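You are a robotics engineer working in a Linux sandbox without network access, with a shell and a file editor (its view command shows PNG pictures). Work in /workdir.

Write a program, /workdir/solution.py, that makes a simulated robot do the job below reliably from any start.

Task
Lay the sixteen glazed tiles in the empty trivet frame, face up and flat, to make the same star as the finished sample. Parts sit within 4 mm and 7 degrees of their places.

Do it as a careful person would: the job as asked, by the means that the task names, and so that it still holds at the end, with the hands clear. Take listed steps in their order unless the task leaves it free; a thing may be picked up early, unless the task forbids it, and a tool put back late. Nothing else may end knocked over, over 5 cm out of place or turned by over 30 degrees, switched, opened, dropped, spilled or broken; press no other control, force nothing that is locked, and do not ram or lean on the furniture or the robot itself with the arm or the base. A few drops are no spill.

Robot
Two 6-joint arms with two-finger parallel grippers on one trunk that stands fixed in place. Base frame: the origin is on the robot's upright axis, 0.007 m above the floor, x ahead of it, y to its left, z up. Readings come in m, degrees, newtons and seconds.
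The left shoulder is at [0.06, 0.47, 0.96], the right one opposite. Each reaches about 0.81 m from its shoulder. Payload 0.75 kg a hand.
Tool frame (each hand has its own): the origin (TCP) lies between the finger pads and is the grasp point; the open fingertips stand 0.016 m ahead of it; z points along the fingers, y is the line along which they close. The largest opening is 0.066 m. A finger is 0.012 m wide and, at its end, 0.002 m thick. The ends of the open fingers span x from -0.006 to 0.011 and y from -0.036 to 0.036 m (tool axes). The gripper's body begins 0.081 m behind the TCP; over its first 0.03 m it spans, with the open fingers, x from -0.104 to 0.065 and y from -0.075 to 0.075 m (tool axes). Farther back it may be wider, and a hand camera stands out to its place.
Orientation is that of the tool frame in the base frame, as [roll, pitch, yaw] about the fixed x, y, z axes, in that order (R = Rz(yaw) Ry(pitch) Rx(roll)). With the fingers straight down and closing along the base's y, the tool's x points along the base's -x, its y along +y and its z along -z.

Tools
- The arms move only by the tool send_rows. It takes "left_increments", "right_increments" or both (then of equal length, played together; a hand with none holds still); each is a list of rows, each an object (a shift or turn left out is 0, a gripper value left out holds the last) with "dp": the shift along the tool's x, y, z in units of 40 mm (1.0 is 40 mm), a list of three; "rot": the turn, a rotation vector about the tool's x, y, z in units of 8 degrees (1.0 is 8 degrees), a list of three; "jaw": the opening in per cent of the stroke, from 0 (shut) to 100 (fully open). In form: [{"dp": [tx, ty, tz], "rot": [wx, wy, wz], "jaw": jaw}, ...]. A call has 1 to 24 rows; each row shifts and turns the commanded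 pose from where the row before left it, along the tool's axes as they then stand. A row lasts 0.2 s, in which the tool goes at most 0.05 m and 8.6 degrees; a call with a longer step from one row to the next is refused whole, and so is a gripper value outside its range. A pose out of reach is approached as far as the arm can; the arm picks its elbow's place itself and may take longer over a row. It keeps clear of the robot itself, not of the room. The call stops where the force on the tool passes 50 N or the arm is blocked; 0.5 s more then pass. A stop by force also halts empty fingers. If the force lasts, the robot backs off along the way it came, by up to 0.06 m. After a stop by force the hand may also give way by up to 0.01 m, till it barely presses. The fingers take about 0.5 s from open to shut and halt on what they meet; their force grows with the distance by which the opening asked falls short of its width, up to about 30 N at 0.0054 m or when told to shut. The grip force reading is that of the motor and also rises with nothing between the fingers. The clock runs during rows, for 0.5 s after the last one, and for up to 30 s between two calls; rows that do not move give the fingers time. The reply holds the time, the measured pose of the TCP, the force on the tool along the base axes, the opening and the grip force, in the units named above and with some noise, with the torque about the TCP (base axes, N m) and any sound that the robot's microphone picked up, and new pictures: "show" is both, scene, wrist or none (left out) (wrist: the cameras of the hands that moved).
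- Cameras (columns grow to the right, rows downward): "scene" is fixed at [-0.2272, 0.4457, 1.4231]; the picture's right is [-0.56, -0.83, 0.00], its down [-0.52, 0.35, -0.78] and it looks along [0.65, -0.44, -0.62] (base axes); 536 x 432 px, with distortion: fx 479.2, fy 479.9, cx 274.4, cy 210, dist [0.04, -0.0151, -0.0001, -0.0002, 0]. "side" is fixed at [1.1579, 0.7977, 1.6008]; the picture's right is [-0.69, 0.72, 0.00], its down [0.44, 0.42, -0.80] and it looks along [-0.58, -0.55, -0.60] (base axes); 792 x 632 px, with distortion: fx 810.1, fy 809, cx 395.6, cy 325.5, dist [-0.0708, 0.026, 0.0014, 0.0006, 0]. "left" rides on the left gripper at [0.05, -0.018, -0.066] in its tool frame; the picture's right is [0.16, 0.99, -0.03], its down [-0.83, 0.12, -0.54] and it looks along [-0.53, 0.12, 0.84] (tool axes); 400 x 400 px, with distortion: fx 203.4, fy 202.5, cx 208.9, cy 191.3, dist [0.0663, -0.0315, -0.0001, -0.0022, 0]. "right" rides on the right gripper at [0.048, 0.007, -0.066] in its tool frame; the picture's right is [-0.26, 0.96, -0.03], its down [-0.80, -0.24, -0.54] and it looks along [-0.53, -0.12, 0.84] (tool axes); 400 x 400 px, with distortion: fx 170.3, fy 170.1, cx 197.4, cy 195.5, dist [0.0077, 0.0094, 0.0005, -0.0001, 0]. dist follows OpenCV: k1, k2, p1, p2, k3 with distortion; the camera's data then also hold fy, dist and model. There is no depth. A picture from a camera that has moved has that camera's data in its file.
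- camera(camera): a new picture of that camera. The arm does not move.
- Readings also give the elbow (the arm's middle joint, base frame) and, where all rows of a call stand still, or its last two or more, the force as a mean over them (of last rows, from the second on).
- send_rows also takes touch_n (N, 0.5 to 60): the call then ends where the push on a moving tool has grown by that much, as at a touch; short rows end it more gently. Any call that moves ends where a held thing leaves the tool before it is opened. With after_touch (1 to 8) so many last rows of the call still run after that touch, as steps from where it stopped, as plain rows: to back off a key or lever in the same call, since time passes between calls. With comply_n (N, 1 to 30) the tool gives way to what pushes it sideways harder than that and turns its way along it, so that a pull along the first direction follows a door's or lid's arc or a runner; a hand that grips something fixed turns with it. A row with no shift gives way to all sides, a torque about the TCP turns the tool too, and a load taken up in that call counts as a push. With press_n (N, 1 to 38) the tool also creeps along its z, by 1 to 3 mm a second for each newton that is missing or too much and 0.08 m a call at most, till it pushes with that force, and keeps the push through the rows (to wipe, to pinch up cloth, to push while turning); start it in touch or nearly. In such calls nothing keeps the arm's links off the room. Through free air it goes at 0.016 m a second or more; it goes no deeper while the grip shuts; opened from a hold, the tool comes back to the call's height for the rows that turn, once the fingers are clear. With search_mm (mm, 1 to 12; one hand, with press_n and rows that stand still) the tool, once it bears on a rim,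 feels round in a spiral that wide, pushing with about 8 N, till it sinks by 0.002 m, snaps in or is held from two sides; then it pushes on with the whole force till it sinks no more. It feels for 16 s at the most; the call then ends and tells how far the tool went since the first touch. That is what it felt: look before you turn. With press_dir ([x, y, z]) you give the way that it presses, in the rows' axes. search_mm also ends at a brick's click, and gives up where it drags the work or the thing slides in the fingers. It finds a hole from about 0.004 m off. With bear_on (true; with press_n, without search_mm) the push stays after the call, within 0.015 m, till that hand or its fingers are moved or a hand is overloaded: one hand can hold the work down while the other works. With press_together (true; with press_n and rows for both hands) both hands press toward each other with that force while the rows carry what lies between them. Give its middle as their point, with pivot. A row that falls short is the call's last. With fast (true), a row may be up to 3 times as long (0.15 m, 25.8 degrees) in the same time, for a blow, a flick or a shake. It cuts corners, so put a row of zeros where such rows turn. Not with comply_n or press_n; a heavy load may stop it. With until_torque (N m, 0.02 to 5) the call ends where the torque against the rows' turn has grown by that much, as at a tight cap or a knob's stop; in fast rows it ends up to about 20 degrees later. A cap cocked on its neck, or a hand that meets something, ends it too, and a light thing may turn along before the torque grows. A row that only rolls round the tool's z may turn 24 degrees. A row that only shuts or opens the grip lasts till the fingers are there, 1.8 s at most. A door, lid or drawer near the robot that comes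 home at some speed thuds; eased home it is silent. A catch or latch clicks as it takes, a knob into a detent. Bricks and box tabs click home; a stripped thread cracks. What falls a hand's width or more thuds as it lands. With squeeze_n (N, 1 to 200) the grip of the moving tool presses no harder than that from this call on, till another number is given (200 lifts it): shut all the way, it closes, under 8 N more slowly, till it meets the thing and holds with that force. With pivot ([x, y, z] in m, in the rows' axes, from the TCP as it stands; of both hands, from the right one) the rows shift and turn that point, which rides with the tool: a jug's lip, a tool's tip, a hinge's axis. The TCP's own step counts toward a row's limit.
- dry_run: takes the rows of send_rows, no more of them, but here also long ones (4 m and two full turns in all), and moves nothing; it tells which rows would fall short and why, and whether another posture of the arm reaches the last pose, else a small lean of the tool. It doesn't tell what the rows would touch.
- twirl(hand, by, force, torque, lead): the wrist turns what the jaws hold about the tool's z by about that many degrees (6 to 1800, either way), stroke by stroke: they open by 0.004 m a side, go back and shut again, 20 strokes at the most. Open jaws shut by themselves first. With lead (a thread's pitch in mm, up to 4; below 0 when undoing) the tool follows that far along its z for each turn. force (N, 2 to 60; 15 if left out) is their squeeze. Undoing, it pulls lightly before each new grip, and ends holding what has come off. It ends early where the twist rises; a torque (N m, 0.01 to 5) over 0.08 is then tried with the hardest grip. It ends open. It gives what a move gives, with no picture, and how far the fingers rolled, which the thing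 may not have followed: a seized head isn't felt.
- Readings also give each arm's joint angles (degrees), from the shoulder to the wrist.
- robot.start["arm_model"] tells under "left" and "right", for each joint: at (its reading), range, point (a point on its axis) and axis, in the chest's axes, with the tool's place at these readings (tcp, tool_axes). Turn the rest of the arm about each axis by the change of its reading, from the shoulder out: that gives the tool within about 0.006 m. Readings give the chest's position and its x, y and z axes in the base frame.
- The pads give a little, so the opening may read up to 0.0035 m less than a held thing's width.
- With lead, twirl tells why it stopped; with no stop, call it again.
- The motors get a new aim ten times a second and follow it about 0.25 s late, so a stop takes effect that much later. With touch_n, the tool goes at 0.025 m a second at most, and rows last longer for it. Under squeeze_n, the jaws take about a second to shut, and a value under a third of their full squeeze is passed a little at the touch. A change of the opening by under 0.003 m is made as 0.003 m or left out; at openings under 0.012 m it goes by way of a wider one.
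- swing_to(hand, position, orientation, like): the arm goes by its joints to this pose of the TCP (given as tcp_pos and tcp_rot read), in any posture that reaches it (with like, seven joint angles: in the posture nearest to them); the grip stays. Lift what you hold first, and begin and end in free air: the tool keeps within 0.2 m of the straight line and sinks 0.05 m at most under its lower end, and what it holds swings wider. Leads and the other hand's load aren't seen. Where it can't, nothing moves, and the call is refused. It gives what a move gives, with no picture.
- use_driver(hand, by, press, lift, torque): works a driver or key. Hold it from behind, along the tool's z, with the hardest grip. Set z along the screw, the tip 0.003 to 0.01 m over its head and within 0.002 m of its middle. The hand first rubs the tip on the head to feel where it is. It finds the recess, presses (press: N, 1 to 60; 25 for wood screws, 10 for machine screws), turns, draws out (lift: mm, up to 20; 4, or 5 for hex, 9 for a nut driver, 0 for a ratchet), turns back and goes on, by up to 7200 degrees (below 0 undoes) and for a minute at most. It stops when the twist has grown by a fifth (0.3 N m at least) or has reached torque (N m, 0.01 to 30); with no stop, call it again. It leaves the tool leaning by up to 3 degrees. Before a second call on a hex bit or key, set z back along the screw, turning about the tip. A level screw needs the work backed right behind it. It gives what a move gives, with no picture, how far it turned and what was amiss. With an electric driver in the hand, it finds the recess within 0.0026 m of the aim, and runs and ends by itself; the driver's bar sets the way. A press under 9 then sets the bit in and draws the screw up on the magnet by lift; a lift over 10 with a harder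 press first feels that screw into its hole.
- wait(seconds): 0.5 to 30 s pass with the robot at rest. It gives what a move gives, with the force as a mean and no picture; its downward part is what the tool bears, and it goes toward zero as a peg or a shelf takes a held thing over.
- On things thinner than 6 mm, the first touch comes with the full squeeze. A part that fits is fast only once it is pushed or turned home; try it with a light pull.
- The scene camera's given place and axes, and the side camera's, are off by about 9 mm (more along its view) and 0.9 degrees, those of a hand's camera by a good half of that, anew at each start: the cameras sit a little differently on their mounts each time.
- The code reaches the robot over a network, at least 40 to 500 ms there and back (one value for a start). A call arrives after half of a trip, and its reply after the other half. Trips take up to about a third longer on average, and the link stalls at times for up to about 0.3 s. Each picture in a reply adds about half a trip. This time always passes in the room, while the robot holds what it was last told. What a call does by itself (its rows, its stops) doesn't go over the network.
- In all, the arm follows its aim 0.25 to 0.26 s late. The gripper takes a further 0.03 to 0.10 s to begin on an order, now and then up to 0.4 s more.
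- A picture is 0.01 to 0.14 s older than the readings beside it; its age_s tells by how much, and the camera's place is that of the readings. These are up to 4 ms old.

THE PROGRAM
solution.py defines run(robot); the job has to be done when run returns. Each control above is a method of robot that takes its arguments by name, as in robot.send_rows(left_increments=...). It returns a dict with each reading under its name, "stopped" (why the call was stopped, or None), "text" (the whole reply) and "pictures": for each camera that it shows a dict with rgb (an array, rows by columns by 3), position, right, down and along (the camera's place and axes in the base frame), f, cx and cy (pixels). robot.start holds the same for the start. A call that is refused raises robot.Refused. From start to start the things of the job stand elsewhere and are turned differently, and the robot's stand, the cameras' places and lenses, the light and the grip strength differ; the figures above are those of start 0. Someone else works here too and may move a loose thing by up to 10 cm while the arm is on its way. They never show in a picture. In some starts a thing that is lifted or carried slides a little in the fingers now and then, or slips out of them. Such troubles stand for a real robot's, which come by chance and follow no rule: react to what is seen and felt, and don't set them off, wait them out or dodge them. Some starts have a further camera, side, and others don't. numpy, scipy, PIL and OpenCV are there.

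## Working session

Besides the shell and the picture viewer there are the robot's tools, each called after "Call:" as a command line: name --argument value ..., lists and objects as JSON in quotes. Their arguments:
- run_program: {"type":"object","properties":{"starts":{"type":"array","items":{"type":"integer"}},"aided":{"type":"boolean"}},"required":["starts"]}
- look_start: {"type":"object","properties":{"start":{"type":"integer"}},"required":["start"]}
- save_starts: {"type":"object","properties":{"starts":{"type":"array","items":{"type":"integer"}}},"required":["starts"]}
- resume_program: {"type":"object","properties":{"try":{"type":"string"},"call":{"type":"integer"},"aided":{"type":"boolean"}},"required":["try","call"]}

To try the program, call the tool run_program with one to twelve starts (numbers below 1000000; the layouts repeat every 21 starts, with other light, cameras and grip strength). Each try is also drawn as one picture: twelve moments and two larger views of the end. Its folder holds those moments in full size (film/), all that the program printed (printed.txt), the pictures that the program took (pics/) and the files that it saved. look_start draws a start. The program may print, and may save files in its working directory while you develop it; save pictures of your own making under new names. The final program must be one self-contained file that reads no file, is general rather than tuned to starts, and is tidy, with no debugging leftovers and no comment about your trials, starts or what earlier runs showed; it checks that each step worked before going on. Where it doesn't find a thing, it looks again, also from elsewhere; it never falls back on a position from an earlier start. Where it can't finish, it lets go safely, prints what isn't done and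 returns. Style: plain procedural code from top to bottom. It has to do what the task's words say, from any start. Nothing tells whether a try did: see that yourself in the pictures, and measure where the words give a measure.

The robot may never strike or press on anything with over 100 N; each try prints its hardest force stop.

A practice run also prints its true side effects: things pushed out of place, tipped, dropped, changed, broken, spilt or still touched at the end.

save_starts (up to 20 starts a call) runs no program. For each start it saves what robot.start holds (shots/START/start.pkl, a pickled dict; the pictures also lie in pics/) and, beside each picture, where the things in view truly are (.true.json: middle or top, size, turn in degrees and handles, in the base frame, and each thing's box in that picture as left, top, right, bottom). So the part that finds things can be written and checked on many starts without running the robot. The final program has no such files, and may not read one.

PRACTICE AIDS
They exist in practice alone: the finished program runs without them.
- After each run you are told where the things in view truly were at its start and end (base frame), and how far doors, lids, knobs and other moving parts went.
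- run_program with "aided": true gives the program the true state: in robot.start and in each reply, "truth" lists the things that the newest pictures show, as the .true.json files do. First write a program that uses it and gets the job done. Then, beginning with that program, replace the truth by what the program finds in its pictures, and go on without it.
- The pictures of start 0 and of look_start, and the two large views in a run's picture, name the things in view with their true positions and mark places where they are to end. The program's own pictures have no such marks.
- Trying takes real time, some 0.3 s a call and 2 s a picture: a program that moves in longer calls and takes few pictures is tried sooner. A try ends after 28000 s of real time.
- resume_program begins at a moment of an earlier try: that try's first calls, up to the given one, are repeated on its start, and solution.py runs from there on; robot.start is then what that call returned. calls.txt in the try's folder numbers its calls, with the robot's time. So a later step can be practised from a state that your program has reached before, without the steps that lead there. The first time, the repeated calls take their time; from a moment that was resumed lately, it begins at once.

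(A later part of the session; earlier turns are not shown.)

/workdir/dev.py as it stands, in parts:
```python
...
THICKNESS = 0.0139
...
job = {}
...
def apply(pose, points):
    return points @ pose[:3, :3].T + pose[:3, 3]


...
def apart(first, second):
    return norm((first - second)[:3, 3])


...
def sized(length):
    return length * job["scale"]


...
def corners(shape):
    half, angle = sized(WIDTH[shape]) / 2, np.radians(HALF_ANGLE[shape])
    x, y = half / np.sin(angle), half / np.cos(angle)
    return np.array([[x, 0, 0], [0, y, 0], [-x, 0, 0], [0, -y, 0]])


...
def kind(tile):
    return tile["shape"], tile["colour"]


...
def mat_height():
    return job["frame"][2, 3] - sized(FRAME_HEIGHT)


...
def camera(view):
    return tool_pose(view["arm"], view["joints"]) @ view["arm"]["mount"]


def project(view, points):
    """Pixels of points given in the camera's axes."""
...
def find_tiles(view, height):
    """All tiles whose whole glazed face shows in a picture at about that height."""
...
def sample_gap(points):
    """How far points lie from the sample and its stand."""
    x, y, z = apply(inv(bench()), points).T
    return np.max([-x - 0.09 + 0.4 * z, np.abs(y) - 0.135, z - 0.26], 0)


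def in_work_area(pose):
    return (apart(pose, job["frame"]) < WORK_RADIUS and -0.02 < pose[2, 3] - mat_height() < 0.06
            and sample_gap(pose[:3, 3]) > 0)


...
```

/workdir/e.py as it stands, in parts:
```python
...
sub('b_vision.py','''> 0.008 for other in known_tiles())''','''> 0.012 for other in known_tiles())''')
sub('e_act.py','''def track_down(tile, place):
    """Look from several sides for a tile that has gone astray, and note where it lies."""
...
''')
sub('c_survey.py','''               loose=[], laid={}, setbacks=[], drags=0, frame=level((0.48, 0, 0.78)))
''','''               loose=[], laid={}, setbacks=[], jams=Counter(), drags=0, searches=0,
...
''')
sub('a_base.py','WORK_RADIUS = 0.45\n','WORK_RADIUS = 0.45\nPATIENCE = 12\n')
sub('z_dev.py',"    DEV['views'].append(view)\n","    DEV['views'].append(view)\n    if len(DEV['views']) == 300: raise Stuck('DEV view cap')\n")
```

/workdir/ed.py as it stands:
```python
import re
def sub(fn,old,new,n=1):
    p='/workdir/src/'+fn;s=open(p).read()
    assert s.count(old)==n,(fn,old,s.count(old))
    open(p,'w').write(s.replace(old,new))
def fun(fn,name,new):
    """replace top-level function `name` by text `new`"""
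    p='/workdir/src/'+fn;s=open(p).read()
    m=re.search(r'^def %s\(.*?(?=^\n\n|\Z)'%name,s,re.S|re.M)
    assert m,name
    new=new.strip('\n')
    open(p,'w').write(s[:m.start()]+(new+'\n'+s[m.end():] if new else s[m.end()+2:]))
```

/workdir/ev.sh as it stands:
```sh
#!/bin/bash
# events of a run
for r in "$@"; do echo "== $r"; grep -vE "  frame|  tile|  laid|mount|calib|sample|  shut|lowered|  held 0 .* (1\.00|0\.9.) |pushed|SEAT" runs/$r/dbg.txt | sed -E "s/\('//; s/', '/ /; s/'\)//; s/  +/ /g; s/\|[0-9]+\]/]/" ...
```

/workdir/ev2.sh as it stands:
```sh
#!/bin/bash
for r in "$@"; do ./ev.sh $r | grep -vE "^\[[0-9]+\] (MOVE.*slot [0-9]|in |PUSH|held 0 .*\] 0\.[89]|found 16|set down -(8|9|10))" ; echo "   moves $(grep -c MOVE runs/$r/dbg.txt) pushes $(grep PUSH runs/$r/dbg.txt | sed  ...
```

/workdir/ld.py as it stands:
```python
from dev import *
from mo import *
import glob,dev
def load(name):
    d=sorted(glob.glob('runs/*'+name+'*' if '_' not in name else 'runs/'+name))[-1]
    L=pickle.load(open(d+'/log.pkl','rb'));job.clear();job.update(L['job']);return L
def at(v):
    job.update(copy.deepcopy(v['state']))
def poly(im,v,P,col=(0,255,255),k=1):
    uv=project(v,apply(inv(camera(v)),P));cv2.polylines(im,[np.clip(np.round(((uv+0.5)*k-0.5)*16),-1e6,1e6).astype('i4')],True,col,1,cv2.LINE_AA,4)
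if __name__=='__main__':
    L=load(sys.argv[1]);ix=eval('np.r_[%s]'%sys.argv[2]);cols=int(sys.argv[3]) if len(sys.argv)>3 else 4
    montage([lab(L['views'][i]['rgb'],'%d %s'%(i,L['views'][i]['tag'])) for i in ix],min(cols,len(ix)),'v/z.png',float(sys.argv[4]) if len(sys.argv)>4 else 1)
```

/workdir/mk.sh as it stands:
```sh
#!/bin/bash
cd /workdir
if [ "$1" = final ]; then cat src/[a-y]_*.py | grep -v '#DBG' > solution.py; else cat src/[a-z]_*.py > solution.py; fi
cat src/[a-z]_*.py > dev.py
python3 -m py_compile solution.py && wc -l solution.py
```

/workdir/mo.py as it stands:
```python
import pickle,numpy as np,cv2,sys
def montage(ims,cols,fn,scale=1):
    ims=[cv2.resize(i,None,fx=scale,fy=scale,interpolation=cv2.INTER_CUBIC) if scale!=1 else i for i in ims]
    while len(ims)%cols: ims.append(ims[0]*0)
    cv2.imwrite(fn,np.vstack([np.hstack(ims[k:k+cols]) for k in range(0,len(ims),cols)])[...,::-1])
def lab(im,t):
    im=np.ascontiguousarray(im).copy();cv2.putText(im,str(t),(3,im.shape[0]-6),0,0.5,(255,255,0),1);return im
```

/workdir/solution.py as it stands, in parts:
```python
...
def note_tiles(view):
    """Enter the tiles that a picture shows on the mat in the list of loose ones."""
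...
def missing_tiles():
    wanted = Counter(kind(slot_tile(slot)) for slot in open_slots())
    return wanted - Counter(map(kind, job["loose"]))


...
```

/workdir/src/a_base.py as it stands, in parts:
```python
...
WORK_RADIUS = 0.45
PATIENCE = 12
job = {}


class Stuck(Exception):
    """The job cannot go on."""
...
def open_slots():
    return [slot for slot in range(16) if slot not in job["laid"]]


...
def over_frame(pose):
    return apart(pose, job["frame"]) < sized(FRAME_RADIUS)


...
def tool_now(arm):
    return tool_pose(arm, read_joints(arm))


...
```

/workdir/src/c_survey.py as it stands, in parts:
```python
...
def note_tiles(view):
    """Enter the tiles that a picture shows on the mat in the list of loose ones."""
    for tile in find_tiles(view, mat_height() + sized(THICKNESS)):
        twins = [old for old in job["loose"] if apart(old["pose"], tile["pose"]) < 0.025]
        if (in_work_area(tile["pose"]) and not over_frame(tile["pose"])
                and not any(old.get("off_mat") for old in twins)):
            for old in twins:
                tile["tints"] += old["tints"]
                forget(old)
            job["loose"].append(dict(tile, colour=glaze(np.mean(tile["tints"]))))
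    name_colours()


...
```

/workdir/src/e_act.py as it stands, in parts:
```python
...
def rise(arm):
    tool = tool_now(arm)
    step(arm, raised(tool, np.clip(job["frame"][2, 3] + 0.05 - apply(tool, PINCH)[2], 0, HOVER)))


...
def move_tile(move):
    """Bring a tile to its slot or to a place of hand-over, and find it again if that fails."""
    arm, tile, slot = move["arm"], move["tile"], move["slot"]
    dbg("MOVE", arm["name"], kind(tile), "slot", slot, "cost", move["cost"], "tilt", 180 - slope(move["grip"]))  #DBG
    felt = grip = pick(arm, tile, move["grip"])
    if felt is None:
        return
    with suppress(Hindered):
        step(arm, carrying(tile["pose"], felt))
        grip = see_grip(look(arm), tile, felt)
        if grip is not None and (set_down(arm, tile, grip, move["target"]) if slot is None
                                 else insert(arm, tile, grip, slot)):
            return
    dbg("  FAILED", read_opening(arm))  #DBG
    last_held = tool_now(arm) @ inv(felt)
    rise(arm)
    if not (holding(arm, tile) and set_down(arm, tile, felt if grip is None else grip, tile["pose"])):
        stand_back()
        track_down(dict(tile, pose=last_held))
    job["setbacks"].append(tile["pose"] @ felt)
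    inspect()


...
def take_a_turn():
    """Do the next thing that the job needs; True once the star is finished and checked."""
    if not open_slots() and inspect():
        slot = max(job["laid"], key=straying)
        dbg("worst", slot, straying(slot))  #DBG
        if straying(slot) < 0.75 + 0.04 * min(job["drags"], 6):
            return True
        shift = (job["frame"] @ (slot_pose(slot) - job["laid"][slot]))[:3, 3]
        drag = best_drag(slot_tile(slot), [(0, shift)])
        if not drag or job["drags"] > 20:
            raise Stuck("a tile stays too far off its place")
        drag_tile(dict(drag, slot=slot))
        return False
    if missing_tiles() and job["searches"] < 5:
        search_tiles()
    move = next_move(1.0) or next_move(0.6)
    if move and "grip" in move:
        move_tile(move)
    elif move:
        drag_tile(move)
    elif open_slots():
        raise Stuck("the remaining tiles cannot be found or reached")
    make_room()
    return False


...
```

```bash
cd /workdir && (OMP_NUM_THREADS=1 timeout 570 python3 mock.py 0:16 > o1.txt 2>&1 & OMP_NUM_THREADS=1 timeout 570 python3 mock.py 16:32 > o2.txt 2>&1; wait); cat o1.txt o2.txt
```

```text
0 0 ok 513 MOVE=17 PUSH=7 16s
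1 1 ok 513 MOVE=18 PUSH=6 SOMEONE=2 16s
2 2 ok 471 MOVE=17 PUSH=4 DRAG=1 SOMEONE=1 15s
3 3 ok 419 MOVE=19 PUSH=1 SOMEONE=3 19s
4 4 ok 469 MOVE=17 PUSH=6 SOMEONE=1 17s
5 5 ok 659 MOVE=20 PUSH=8 DRAG=3 SOMEONE=2 26s
6 6 ok 431 MOVE=17 PUSH=3 DRAG=1 SOMEONE=1 16s
7 7 ok 452 MOVE=16 PUSH=5 15s
8 8 ok 682 MOVE=25 PUSH=4 DRAG=2 SOMEONE=6 32s
9 9 ok 429 MOVE=16 BLOCKED=1 PUSH=4 DRAG=1 SOMEONE=1 15s
10 10 ok 460 MOVE=17 PUSH=6 SOMEONE=1 15s
11 11 ok 488 MOVE=17 PUSH=5 DRAG=1 16s
12 12 ok 544 MOVE=18 PUSH=3 DRAG=3 SOMEONE=2 21s
13 13 ok 527 MOVE=18 PUSH=6 DRAG=1 SOMEONE=2 19s
14 14 ok 477 MOVE=16 PUSH=7 14s
15 15 ok 628 MOVE=22 PUSH=3 DRAG=2 SOMEONE=3 23s
16 16 ok 492 MOVE=16 PUSH=10 16s
17 17 ok 395 MOVE=16 PUSH=2 13s
18 18 ok 499 MOVE=18 PUSH=3 DRAG=1 SOMEONE=1 20s
19 19 ok 419 MOVE=17 PUSH=1 DRAG=1 SOMEONE=1 17s
20 20 ok 591 MOVE=21 PUSH=8 SOMEONE=4 22s
21 0 ok 459 MOVE=17 PUSH=7 SOMEONE=1 16s
22 1 ok 373 MOVE=16 14s
23 2 ok 483 MOVE=18 PUSH=2 DRAG=3 SOMEONE=3 21s
24 3 ok 423 MOVE=17 PUSH=4 SOMEONE=1 17s
25 4 ok 418 MOVE=16 PUSH=4 14s
26 5 STUCK the remaining tiles cannot be found or reached [array([0.74, 0.13])] 534 MOVE=16 PUSH=4 DRAG=3 SOMEONE=2 46s
27 6 ok 523 MOVE=21 PUSH=4 DRAG=1 SOMEONE=4 19s
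28 7 ok 401 MOVE=16 PUSH=2 15s
29 8 ok 667 MOVE=21 PUSH=7 DRAG=2 SOMEONE=1 27s
30 9 ok 453 MOVE=17 FAILED=1 PUSH=2 DRAG=1 16s
31 10 ok 453 MOVE=17 PUSH=5 SOMEONE=1 16s
```

Call:
run_program --starts '[53,33,27,26]'

```text
start 53: the program ran to its end; ended at 1563 s after 1084 calls; force stops 0; side effects: none; picture: runs/033_start53/film.png
truly, at the start (base frame, m): empty trivet frame middle [0.545, 0.024, 0.763], turned -51.0 degrees; green square tile middle [0.669, 0.303, 0.761], turned -20.0 degrees; red square tile middle [0.508, 0.287, 0.761], turned 124.0 degrees; green square tile middle [0.413, 0.218, 0.761], turned -38.0 degrees; yellow square tile middle [0.613, 0.285, 0.761], turned -31.0 degrees; green square tile middle [0.674, -0.128, 0.761], turned -88.0 degrees; red square tile middle [0.503, -0.216, 0.761], turned 126.0 degrees; green square tile middle [0.435, -0.21, 0.761], turned 106.0 degrees; yellow square tile middle [0.602, -0.123, 0.761], turned 167.0 degrees; blue diamond tile middle [0.523, 0.217, 0.761], turned -39.0 degrees; white diamond tile middle [0.58, -0.253, 0.761], turned -82.0 degrees; blue diamond tile middle [0.668, 0.204, 0.761], turned -97.0 degrees; white diamond tile middle [0.529, -0.124, 0.761], turned 178.0 degrees; blue diamond tile middle [0.432, 0.314, 0.761], turned 74.0 degrees; white diamond tile middle [0.598, 0.218, 0.761], turned -145.0 degrees; blue diamond tile middle [0.661, -0.217, 0.761], turned 0.0 degrees
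truly, at the end (base frame, m): empty trivet frame middle [0.545, 0.024, 0.763], turned -51.0 degrees; green square tile middle [0.578, 0.084, 0.768], turned -29.0 degrees; red square tile middle [0.611, 0.044, 0.768], turned 16.0 degrees; green square tile middle [0.484, 0.057, 0.768], turned 61.0 degrees; yellow square tile middle [0.525, 0.091, 0.768], turned -73.0 degrees; green square tile middle [0.512, -0.036, 0.768], turned -29.0 degrees; red square tile middle [0.48, 0.004, 0.768], turned 106.0 degrees; green square tile middle [0.606, -0.01, 0.768], turned 152.0 degrees; yellow square tile middle [0.564, -0.042, 0.768], turned -163.0 degrees; blue diamond tile middle [0.521, 0.053, 0.768], turned -51.0 degrees; white diamond tile middle [0.541, -0.013, 0.768], turned -97.0 degrees; blue diamond tile middle [0.575, 0.046, 0.768], turned -141.0 degrees; white diamond tile middle [0.508, 0.028, 0.768], turned 173.0 degrees; blue diamond tile middle [0.568, -0.004, 0.768], turned -50.0 degrees; white diamond tile middle [0.582, 0.02, 0.768], turned 174.0 degrees; blue diamond tile middle [0.516, 0.001, 0.768], turned 39.0 degrees
All sixteen tiles are laid.
real 1648 s, cpu 40 s, 123 views

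start 33: the program ran to its end; ended at 1450 s after 1105 calls; force stops 0; side effects: none; picture: runs/033_start33/film.png
truly, at the start (base frame, m): empty trivet frame middle [0.544, -0.035, 0.766], turned -79.0 degrees; green square tile middle [0.716, 0.17, 0.764], turned -10.0 degrees; red square tile middle [0.652, 0.195, 0.764], turned 169.0 degrees; green square tile middle [0.546, 0.206, 0.764], turned -153.0 degrees; yellow square tile middle [0.46, 0.149, 0.764], turned -152.0 degrees; green square tile middle [0.623, -0.25, 0.764], turned -118.0 degrees; red square tile middle [0.471, -0.275, 0.764], turned 75.0 degrees; green square tile middle [0.571, -0.21, 0.764], turned -160.0 degrees; yellow square tile middle [0.368, -0.268, 0.764], turned -79.0 degrees; blue diamond tile middle [0.462, 0.225, 0.764], turned 171.0 degrees; white diamond tile middle [0.601, 0.112, 0.764], turned -159.0 degrees; blue diamond tile middle [0.682, 0.108, 0.764], turned 138.0 degrees; white diamond tile middle [0.529, 0.146, 0.764], turned -9.0 degrees; blue diamond tile middle [0.383, -0.177, 0.764], turned -104.0 degrees; white diamond tile middle [0.483, -0.199, 0.764], turned 66.0 degrees; blue diamond tile middle [0.53, -0.328, 0.764], turned 168.0 degrees
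truly, at the end (base frame, m): empty trivet frame middle [0.544, -0.035, 0.766], turned -79.0 degrees; green square tile middle [0.505, 0.023, 0.772], turned -57.0 degrees; red square tile middle [0.475, -0.021, 0.772], turned 168.0 degrees; green square tile middle [0.603, 0.003, 0.772], turned -147.0 degrees; yellow square tile middle [0.558, 0.034, 0.772], turned -12.0 degrees; green square tile middle [0.485, -0.074, 0.772], turned -147.0 degrees; red square tile middle [0.612, -0.049, 0.772], turned 169.0 degrees; green square tile middle [0.582, -0.093, 0.772], turned -147.0 degrees; yellow square tile middle [0.528, -0.104, 0.772], turned 78.0 degrees; blue diamond tile middle [0.536, 0.002, 0.772], turned -79.0 degrees; white diamond tile middle [0.564, -0.003, 0.772], turned -125.0 degrees; blue diamond tile middle [0.507, -0.041, 0.772], turned -169.0 degrees; white diamond tile middle [0.512, -0.014, 0.772], turned -34.0 degrees; blue diamond tile middle [0.58, -0.027, 0.772], turned 11.0 degrees; white diamond tile middle [0.522, -0.066, 0.772], turned 55.0 degrees; blue diamond tile middle [0.55, -0.073, 0.772], turned 100.0 degrees
All sixteen tiles are laid.
real 1555 s, cpu 37 s, 121 views

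start 27: the program ran to its end; ended at 1546 s after 1306 calls; force stops 0; side effects: none; picture: runs/033_start27/film.png
truly, at the start (base frame, m): empty trivet frame middle [0.5, -0.029, 0.767], turned -78.0 degrees; green square tile middle [0.449, 0.172, 0.765], turned 25.0 degrees; red square tile middle [0.464, -0.3, 0.765], turned 105.0 degrees; green square tile middle [0.598, 0.214, 0.765], turned 38.0 degrees; yellow square tile middle [0.566, -0.192, 0.765], turned -61.0 degrees; green square tile middle [0.649, -0.223, 0.765], turned -121.0 degrees; red square tile middle [0.541, 0.241, 0.765], turned 128.0 degrees; green square tile middle [0.376, -0.288, 0.765], turned -152.0 degrees; yellow square tile middle [0.693, 0.203, 0.765], turned -39.0 degrees; blue diamond tile middle [0.497, -0.197, 0.765], turned 94.0 degrees; white diamond tile middle [0.683, 0.104, 0.765], turned 151.0 degrees; blue diamond tile middle [0.423, -0.169, 0.765], turned -68.0 degrees; white diamond tile middle [0.524, 0.166, 0.765], turned -73.0 degrees; blue diamond tile middle [0.609, -0.311, 0.765], turned -152.0 degrees; white diamond tile middle [0.478, 0.236, 0.765], turned 140.0 degrees; blue diamond tile middle [0.525, -0.285, 0.765], turned 126.0 degrees
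truly, at the end (base frame, m): empty trivet frame middle [0.5, -0.029, 0.767], turned -78.0 degrees; green square tile middle [0.459, 0.03, 0.773], turned -56.0 degrees; red square tile middle [0.57, -0.042, 0.773], turned -100.0 degrees; green square tile middle [0.56, 0.012, 0.773], turned 34.0 degrees; yellow square tile middle [0.487, -0.098, 0.773], turned -11.0 degrees; green square tile middle [0.442, -0.069, 0.773], turned -146.0 degrees; red square tile middle [0.43, -0.016, 0.773], turned 170.0 degrees; green square tile middle [0.541, -0.088, 0.773], turned 124.0 degrees; yellow square tile middle [0.513, 0.043, 0.773], turned 170.0 degrees; blue diamond tile middle [0.508, -0.066, 0.773], turned 101.0 degrees; white diamond tile middle [0.52, 0.004, 0.773], turned 57.0 degrees; blue diamond tile middle [0.538, -0.02, 0.773], turned 12.0 degrees; white diamond tile middle [0.531, -0.049, 0.773], turned -33.0 degrees; blue diamond tile middle [0.463, -0.036, 0.773], turned -169.0 degrees; white diamond tile middle [0.467, -0.008, 0.773], turned 147.0 degrees; blue diamond tile middle [0.491, 0.009, 0.773], turned 102.0 degrees
All sixteen tiles are laid.
real 1691 s, cpu 46 s, 135 views

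start 26: the program ran to its end; ended at 1153 s after 1141 calls; force stops 0; side effects: none; picture: runs/033_start26/film.png
truly, at the start (base frame, m): empty trivet frame middle [0.49, -0.063, 0.752], turned -68.0 degrees; green square tile middle [0.506, -0.24, 0.75], turned 155.0 degrees; red square tile middle [0.682, 0.164, 0.75], turned 160.0 degrees; green square tile middle [0.448, 0.115, 0.75], turned 55.0 degrees; yellow square tile middle [0.6, -0.274, 0.75], turned -168.0 degrees; green square tile middle [0.411, -0.299, 0.75], turned 102.0 degrees; red square tile middle [0.533, 0.197, 0.75], turned -114.0 degrees; green square tile middle [0.341, -0.309, 0.75], turned -97.0 degrees; yellow square tile middle [0.61, 0.161, 0.75], turned -132.0 degrees; blue diamond tile middle [0.464, 0.221, 0.75], turned 68.0 degrees; white diamond tile middle [0.469, -0.327, 0.75], turned 6.0 degrees; blue diamond tile middle [0.673, 0.092, 0.75], turned 154.0 degrees; white diamond tile middle [0.45, -0.232, 0.75], turned 81.0 degrees; blue diamond tile middle [0.555, -0.335, 0.75], turned -128.0 degrees; white diamond tile middle [0.53, 0.12, 0.75], turned -99.0 degrees; blue diamond tile middle [0.589, 0.09, 0.75], turned -130.0 degrees
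truly, at the end (base frame, m): empty trivet frame middle [0.49, -0.063, 0.752], turned -68.0 degrees; green square tile middle [0.439, -0.114, 0.758], turned -136.0 degrees; red square tile middle [0.562, -0.063, 0.758], turned 0.0 degrees; green square tile middle [0.438, -0.011, 0.758], turned 45.0 degrees; yellow square tile middle [0.489, -0.135, 0.758], turned 180.0 degrees; green square tile middle [0.541, -0.012, 0.758], turned 134.0 degrees; red square tile middle [0.417, -0.063, 0.758], turned 179.0 degrees; green square tile middle [0.541, -0.114, 0.758], turned 44.0 degrees; yellow square tile middle [0.49, 0.01, 0.758], turned -180.0 degrees; blue diamond tile middle [0.504, -0.1, 0.758], turned -68.0 degrees; white diamond tile middle [0.454, -0.048, 0.758], turned 157.0 degrees; blue diamond tile middle [0.475, -0.026, 0.758], turned 113.0 degrees; white diamond tile middle [0.527, -0.078, 0.758], turned 157.0 degrees; blue diamond tile middle [0.454, -0.077, 0.758], turned 22.0 degrees; white diamond tile middle [0.506, -0.026, 0.758], turned -112.0 degrees; blue diamond tile middle [0.526, -0.047, 0.758], turned -158.0 degrees
All sixteen tiles are laid.
real 1278 s, cpu 40 s, 120 views
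```

```bash
cd /workdir; ./ev2.sh 033_start53 033_start33 033_start27 033_start26 | cut -c1-150; grep -h worst runs/033_*/dbg.txt
```

```text
== 033_start53
[36] DRAG right square yellow 1.47 tilt 18.00 [ 6.95 -39.39 0. ] 
[38] TRACK square yellow [ 0.61 -0.16 0.77]
[41] stray 85 [ 0.97 3.92 60.8 -14.72 11.93] [ 0.97 3.13 60.8 -14.72 12.04]
[72] DRAG left diamond blue 1.75 tilt 24.00 [-18.79 6.84 0. ] 
[74] MOVE left diamond blue slot None cost 4.15 tilt 42.00
[76] set down -7.78 [-0.2 0. ]
[122] worst 13 0.25
   moves 17 pushes 15 15 13 2 0 
== 033_start33
[24] DRAG left square green 3.85 tilt 42.00 [-18.79 6.84 0. ] 
[26] DRAG left square green 2.71 tilt 34.00 [-15.32 -12.86 0. ] 
[48] BLOCKED
[72] MOVE left diamond white slot None cost 6.28 tilt 18.00
[80] MOVE left diamond blue slot None cost 3.22 tilt 42.00
[120] worst 11 0.26
   moves 18 pushes 1 1 13 
== 033_start27
[33] FAILED 0.00
[33] HINDERED stopped (right hand): the held thing left the tool; the commanded pose is now the measured one [ 0.47 -0.28 0.86] [ 
[33] SEARCH Counter({square red: 1})
[37] stray 46
[49] MOVE left square yellow slot None cost 1.48 tilt 34.00
[55] held 0 [-0.11 -0.32 -1.01 3.36 -4.71 -0.15] 0.77 -0.77 0.26
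[88] MOVE left diamond white slot None cost 1.95 tilt 18.00
[91] DRAG left diamond white 2.91 tilt 42.00 [-18.79 6.84 0. ] 
[93] MOVE left diamond white slot None cost 1.63 tilt 42.00
[95] set down -7.57 [-0.18 0.12]
[123] BLOCKED
[134] worst 3 0.30
   moves 20 pushes 1 13 11 11 2 11 
== 033_start26
[24] found 17 Counter()
[29] MOVE left square red slot None cost 1.86 tilt 42.00
[74] DRAG left diamond blue 1.76 tilt 18.00 [-15.32 12.86 0. ] 
[76] MOVE left diamond blue slot None cost 3.01 tilt 30.00
[119] worst 9 0.22
   moves 18 pushes 15 13 13 14 
[119|1137] worst 9 0.22
[134|1302] worst 3 0.30
[120|1101] worst 11 0.26
[122|1080] worst 13 0.25
```

View /workdir/runs/033_start53/film.png

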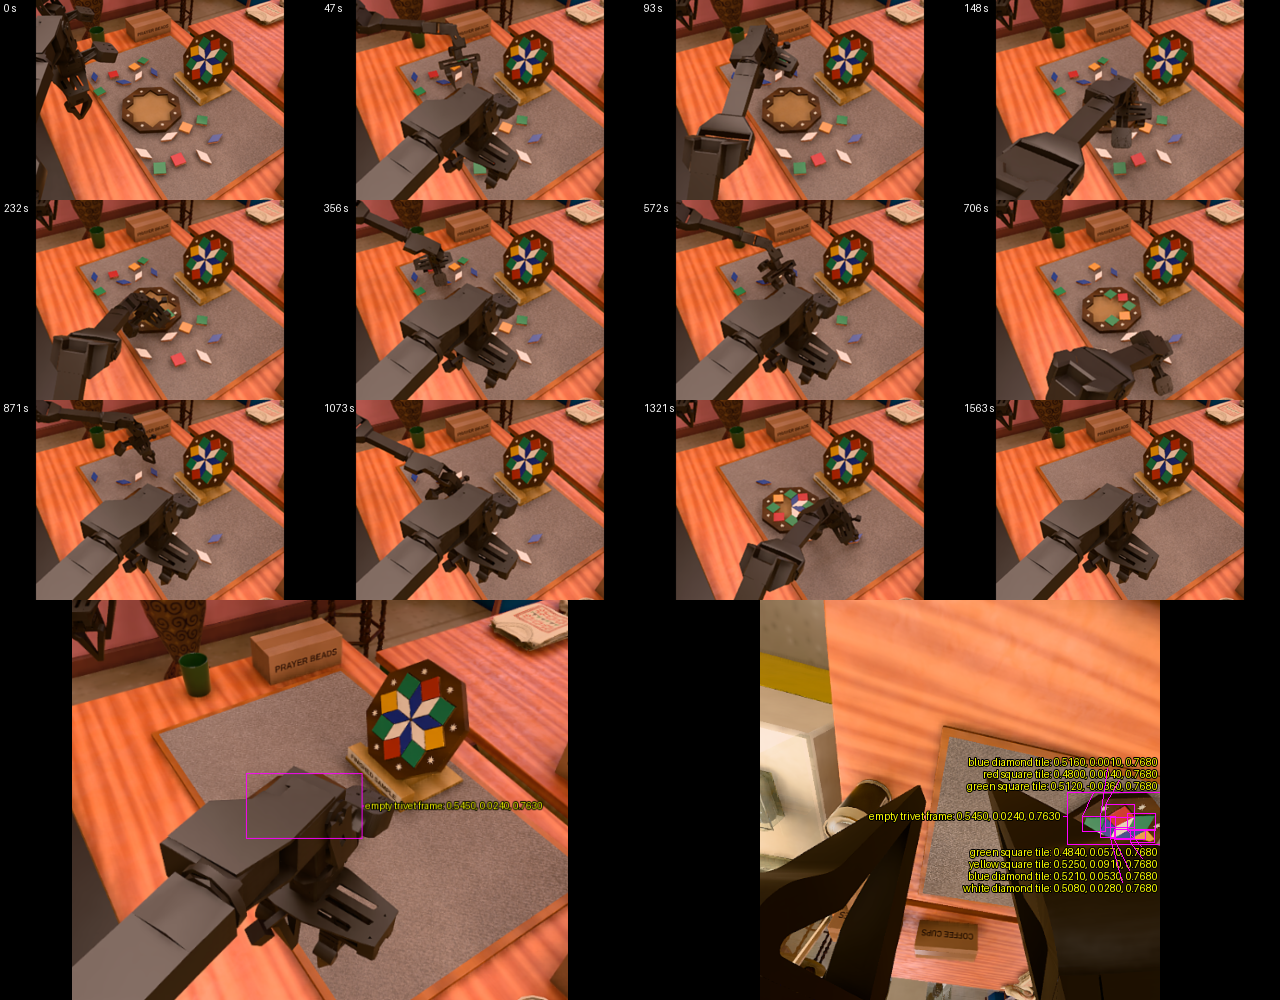

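```bash
cd /workdir && sed -n '/^\[29/,/^\[50/p' runs/033_start27/dbg.txt | cut -c1-200; cat > t62.py <<'E'
from ld import *
L=load('033_start26');print([(kind(t),t['pose'][:3,3],len(t.get('tints',[])),t.get('support'),t.get('misfit')) for t in job['loose']])
g=job['loose'][0];ims=[]
for i,v in enumerate(L['views'][:23]):
    for t in find_tiles(v,mat_height()+sized(THICKNESS)):
        if apart(t['pose'],g['pose'])<.025:
            im=v['rgb'].copy();poly(im,v,apply(t['pose'],corners(t['shape'])));ims.append(lab(im,str(i)))
L=load('033_start27')
ims+=[lab(L['views'][i]['rgb'],'%d %s'%(i,L['views'][i]['tag'])) for i in range(31,42)]
montage(ims[:12],4,'v/z.png',.8)
E
OMP_NUM_THREADS=1 python3 t62.py
```

```text
[29|177]   held 0 [-0.01 -0.02 -0.1  -0.23  0.34 -0.03] 1.00 -0.09 0.26
[29|177]   in [-0.12 -0.34  4.45  0.53  0.63  0.25] lean 0 4.76
[30|182]   frame 5 0.05 [ 0.27 -0.2  -0.16  0.05 -0.06  0.1 ]
[30|182]   laid 1:-1.0,0.9,1.9
[30|182] SEAT 1 [2.   0.65] 0.04 0.15
[30|182] PUSH left ('square', 'green') 1 0.28 tilt 30.00 [ 1.08 -1.08  0.    0.    0.   -1.86]
[30|194]   lowered [-0.89 -0.27 -0.95] 0
[30|202]   pushed [-1.23  0.34  2.35 -0.04 -0.44  0.04] 2
[31|208]   frame 5 0.04 [ 0.04  0.17 -0.04 -0.02 -0.01 -0.05]
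[31|208]   laid 1:0.6,-0.4,-1.1
[31|208] MOVE right ('square', 'red') slot 15 cost 0.56 tilt 30.00
[32|218]   tile [-0.17  1.29 -0.01 -0.05 -0.1   0.14] 1.00 0.02 0.15
[32|226]   lowered [ 0.56 -0.02  0.16] 0
[32|227]   shut 39.50 40.90 32.40
[33|231]   FAILED 0.00
[33|232] HINDERED stopped (right hand): the held thing left the tool; the commanded pose is now the measured one [ 0.47 -0.28  0.86] [ 37.49  20.71 109.64 -45.53  44.13 -84.71]
[33|237] SEARCH Counter({('square', 'red'): 1})
[37|258]   stray 46
[38|268] MOVE right ('square', 'red') slot 15 cost 0.57 tilt 30.00
[39|278]   tile [-1.27 -1.05  0.01  0.04  0.09 -0.01] 1.00 -0.02 0.14
[39|287]   lowered [ 0.36  0.42 -0.96] 0
[39|288]   shut 39.70 40.90 32.70
[40|292]   held 0 [ 0.13  0.22 -0.39 -0.47  0.21  0.23] 1.00 -0.35 0.18
[41|305]   held 0 [-0.04  0.05 -0.05  0.03  0.22 -0.28] 1.00 -0.05 0.14
[41|305]   frame 3 0.02 [-0.13 -0.44  0.24 -0.03 -0.   -0.09]
[41|317]   lowered [-0.75 -0.29 -1.29] 1
[42|318]   held 0 [ 0.1   0.09  0.   -0.51  0.6   0.03] 1.00 0.00 0.14
[42|318]   in [ -0.77  -0.51   4.02  -0.73  -0.78 179.98] lean 0 4.27
[43|323]   frame 4 0.03 [-0.1   0.16  0.35 -0.03  0.03  0.06]
[43|323]   laid 1:0.7,-0.9,-1.0 15:-0.7,-0.6,-0.0
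[43|323] MOVE right ('square', 'green') slot 13 cost 0.37 tilt 24.00
[44|329]   tile [-1.02  0.35 -0.05 -0.07  0.13 -0.03] 1.00 -0.15 0.19
[44|337]   lowered [-0.26 -0.02 -0.04] 0
[44|338]   shut 39.60 40.90 33.30
[45|342]   held 0 [-0.22 -0.   -0.39  1.41  0.12 -0.28] 1.00 -0.36 0.20
[46|349]   held 0 [ 0.1   0.08 -0.03 -0.65 -1.04  0.35] 1.00 -0.03 0.14
[46|349]   frame 2 0.01 [ 0.03  0.03  0.12 -0.01 -0.   -0.03]
[46|362]   lowered [-1.27 -0.7  -0.65] 0
[47|363]   held 0 [-0.02  0.02  0.02 -0.24  0.   -0.  ] 1.00 0.02 0.15
[47|363]   in [-0.19 -1.45  4.36  0.15 -0.43 -0.12] lean 0 4.57
[48|368]   frame 2 0.01 [-0.01  0.03  0.07 -0.01 -0.    0.03]
[48|368]   laid 13:-0.3,-1.4,-0.2 15:-0.7,-0.8,-0.0
[48|368] SEAT 13 [1.27 1.1 ] 0.43 0.43
[48|368] PUSH right ('square', 'green') 13 0.20 tilt 18.00 [0.97 0.97 0.   0.   0.   0.31]
[48|381]   lowered [-1.3  -0.8  -1.01] 0
[48|389]   pushed [ 0.08 -0.12  2.22 -0.19 -0.19 -0.1 ] 2
[49|395]   frame 3 0.02 [ 0.44  0.07  0.14 -0.02 -0.02 -0.01]
[49|395]   laid 13:0.6,-0.4,-0.2
[49|395] MOVE left ('square', 'yellow') slot None cost 1.48 tilt 34.00
[50|406]   tile [ 0.14 -0.5   0.04 -0.04  0.02 -0.32] 1.00 0.13 0.18
[(('diamond', 'white'), array([0.87, 0.05, 0.76]), 1, np.float64(0.8448275862068966), np.float64(0.26729131719684485))]
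```

View /workdir/v/z.png

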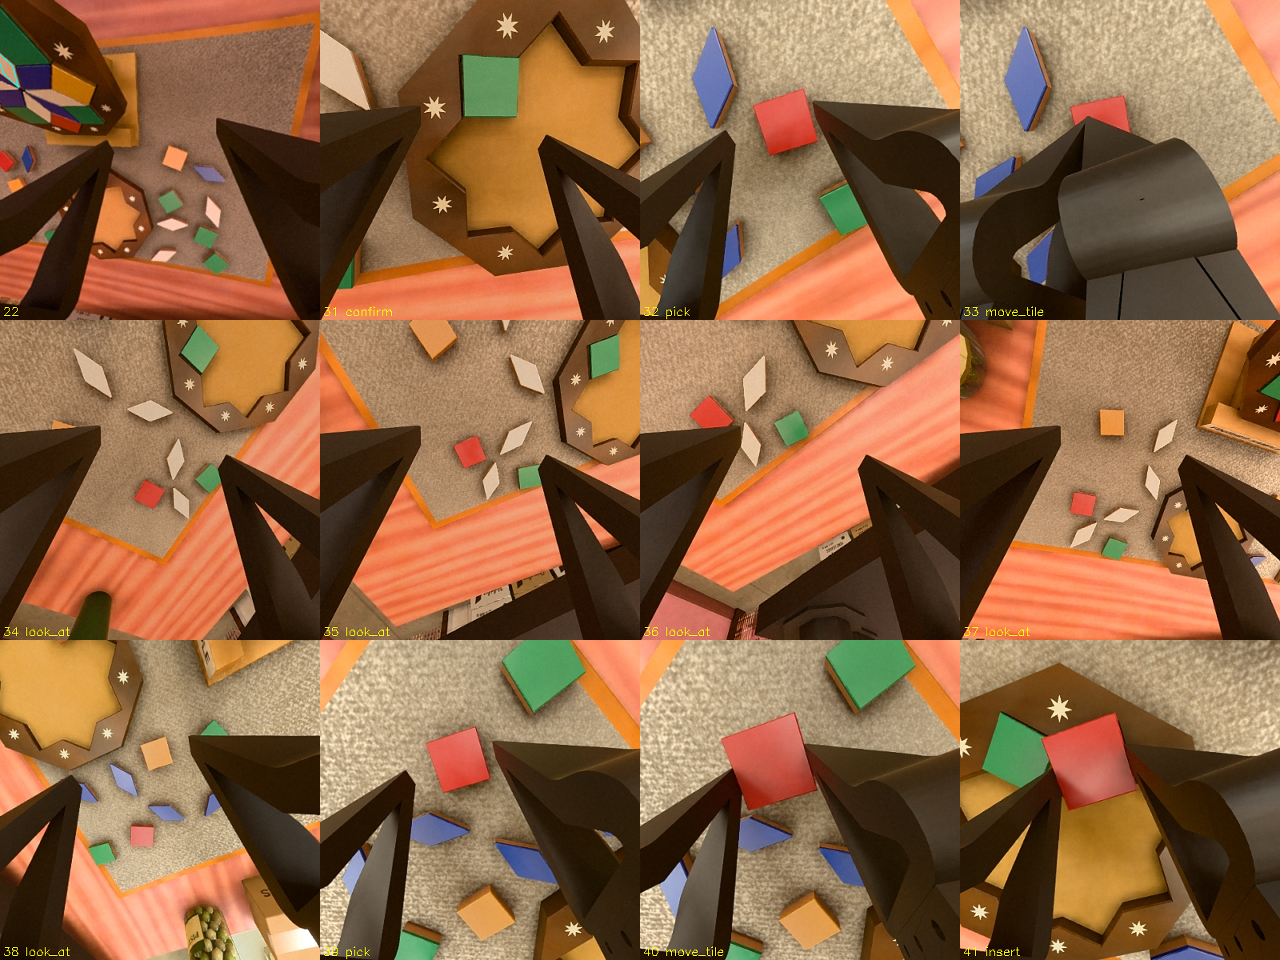

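```bash
cd /workdir && python3 - <<'E'
from ed import *
sub('c_survey.py','''        if (in_work_area(tile["pose"]) and not over_frame(tile["pose"])
                and not any(old.get("off_mat") for old in twins)):
''','''        sight = np.linspace(camera(view)[:3, 3], tile["pose"][:3, 3])
        if (in_work_area(tile["pose"]) and not over_frame(tile["pose"])
                and sample_gap(sight).min() > 0 and not any(old.get("off_mat") for old in twins)):
''')
sub('e_act.py','''    last_held = tool_now(arm) @ inv(felt)
    rise(arm)
''','''    last_held = tool_now(arm) @ inv(felt)
    with suppress(Hindered):
        rise(arm)
''')
sub('e_act.py','''    elif open_slots():
        raise Stuck("the remaining tiles cannot be found or reached")
''','''    elif job["searches"] < MOST_SEARCHES:
        job["loose"] = []
    elif open_slots():
        raise Stuck("the remaining tiles cannot be found or reached")
''')
sub('e_act.py','job["searches"] < 5','job["searches"] < MOST_SEARCHES')
sub('a_base.py','PATIENCE = 12\n','PATIENCE = 12\nMOST_SEARCHES = 5\n')
E
./mk.sh; cat > t63.py <<'E'
from ld import *
ims=[]
for r in ('033_start26','033_start33'):
    L=load(r);V=L['views']
    for v,P in ((V[23],job['sample']),(V[-2],job['frame'])):
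        u=project(v,apply(inv(camera(v)),P[:3,3]));s=v['f']*.15/norm(P[:3,3]-camera(v)[:3,3])
        ims.append(cv2.resize(cv2.getRectSubPix(v['rgb'],(int(2*s),int(2*s)),tuple(map(float,u))),(400,400),interpolation=cv2.INTER_CUBIC))
montage(ims,4,'v/z.png',.8)
E
OMP_NUM_THREADS=1 python3 t63.py
```

```text
1802 solution.py
```

View /workdir/v/z.png

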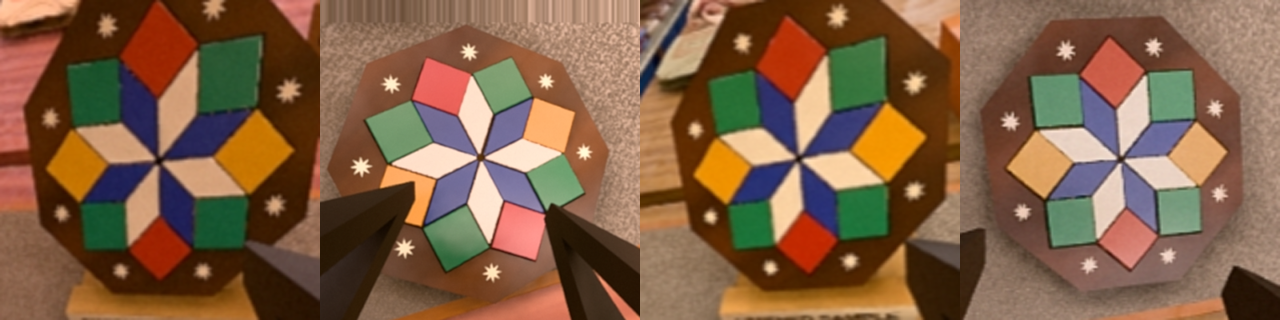

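```bash
cd /workdir && cat > t64.py <<'E'
from ld import *
import os
for r in sorted(glob.glob('runs/02[024]_*')+glob.glob('runs/033_*')):
    L=load(os.path.basename(r));V=L['views'];n=int([l for l in L['lines'] if 'calib' in l][-1].split('|')[0][1:]);m=int([l for l in L['lines'] if '] found' in l][0].split('|')[0][1:])
    at(V[m+1]);job['loose']=[];job['laid']={}
    for v in V[:n+1]: note_tiles(v)
    print(os.path.basename(r),len(job['loose']),dict(missing_tiles()),min(len(t['tints']) for t in job['loose']),end=' | ',flush=True)
E
OMP_NUM_THREADS=1 python3 t64.py; echo; ./mk.sh final; awk 'length>100{print FILENAME": "FNR": "length": "$0}' solution.py; python3 -m pyflakes solution.py 2>&1 | head; python3 - <<'E'
import re,ast
s=open('/workdir/solution.py').read();t=ast.parse(s)
names=[n.name for n in t.body if isinstance(n,(ast.FunctionDef,ast.ClassDef))]+[x.id for n in t.body if isinstance(n,ast.Assign) for x in n.targets]
print([n for n in names if len(re.findall(r'\b'+n+r'\b',s))<2], len(names)-len(set(names)))
print(sorted(((n.end_lineno-n.lineno+1,n.name) for n in t.body if isinstance(n,ast.FunctionDef)),reverse=True)[:8])
print(re.findall(r'\n\n\n\n+',s).__len__(), repr(s[-60:]))
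E
```

```text
020_start11 16 {} 1 | 020_start12 16 {} 3 | 020_start13 16 {} 3 | 020_start5 16 {} 7 | 022_start0 16 {} 3 | 022_start1 16 {} 2 | 022_start10 16 {} 1 | 022_start2 16 {} 1 | 022_start3 16 {} 3 | 022_start6 16 {} 1 | 022_start8 16 {} 2 | 022_start9 16 {} 3 | 024_start19 16 {} 3 | 024_start20 16 {} 2 | 024_start35 16 {} 2 | 024_start37 16 {} 4 | 024_start38 16 {} 3 | 024_start39 16 {} 2 | 024_start53 16 {} 2 | 024_start54 16 {} 5 | 033_start26 16 {} 3 | 033_start27 16 {} 2 | 033_start33 16 {} 5 | 033_start53 16 {} 2 | 
1732 solution.py
solution.py: 28: 101: JOINT_LAG = np.array([[-0.16, -2.3, -0.8, -0.18, -0.27, -0.17], [0.17, -0.4, -0.12, 0.18, 0.2, 0.2]])
solution.py: 1525: 101:     spots += [(3 + rank / 10, spot) for rank, poses in enumerate(free_spots(tile)) for spot in poses]
solution.py: 1565: 102:             heights = [apply(inv(home) @ one, corners(tile["shape"]))[:, 2] for one in (pose, target)]
solution.py: 1591: 102:     if not (holding(arm, tile) and set_down(arm, tile, felt if grip is None else grip, tile["pose"])):
python3.13: No module named pyflakes
[] 0
[(36, 'next_move'), (31, 'insert'), (30, 'find_rings'), (28, 'fit_outline'), (28, 'calibrate'), (25, 'take_a_turn'), (25, 'drag_tile'), (23, 'pick')]
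0 'aid: %s." % (len(job["laid"]), trouble))\n    stand_back()\n\n\n'
```

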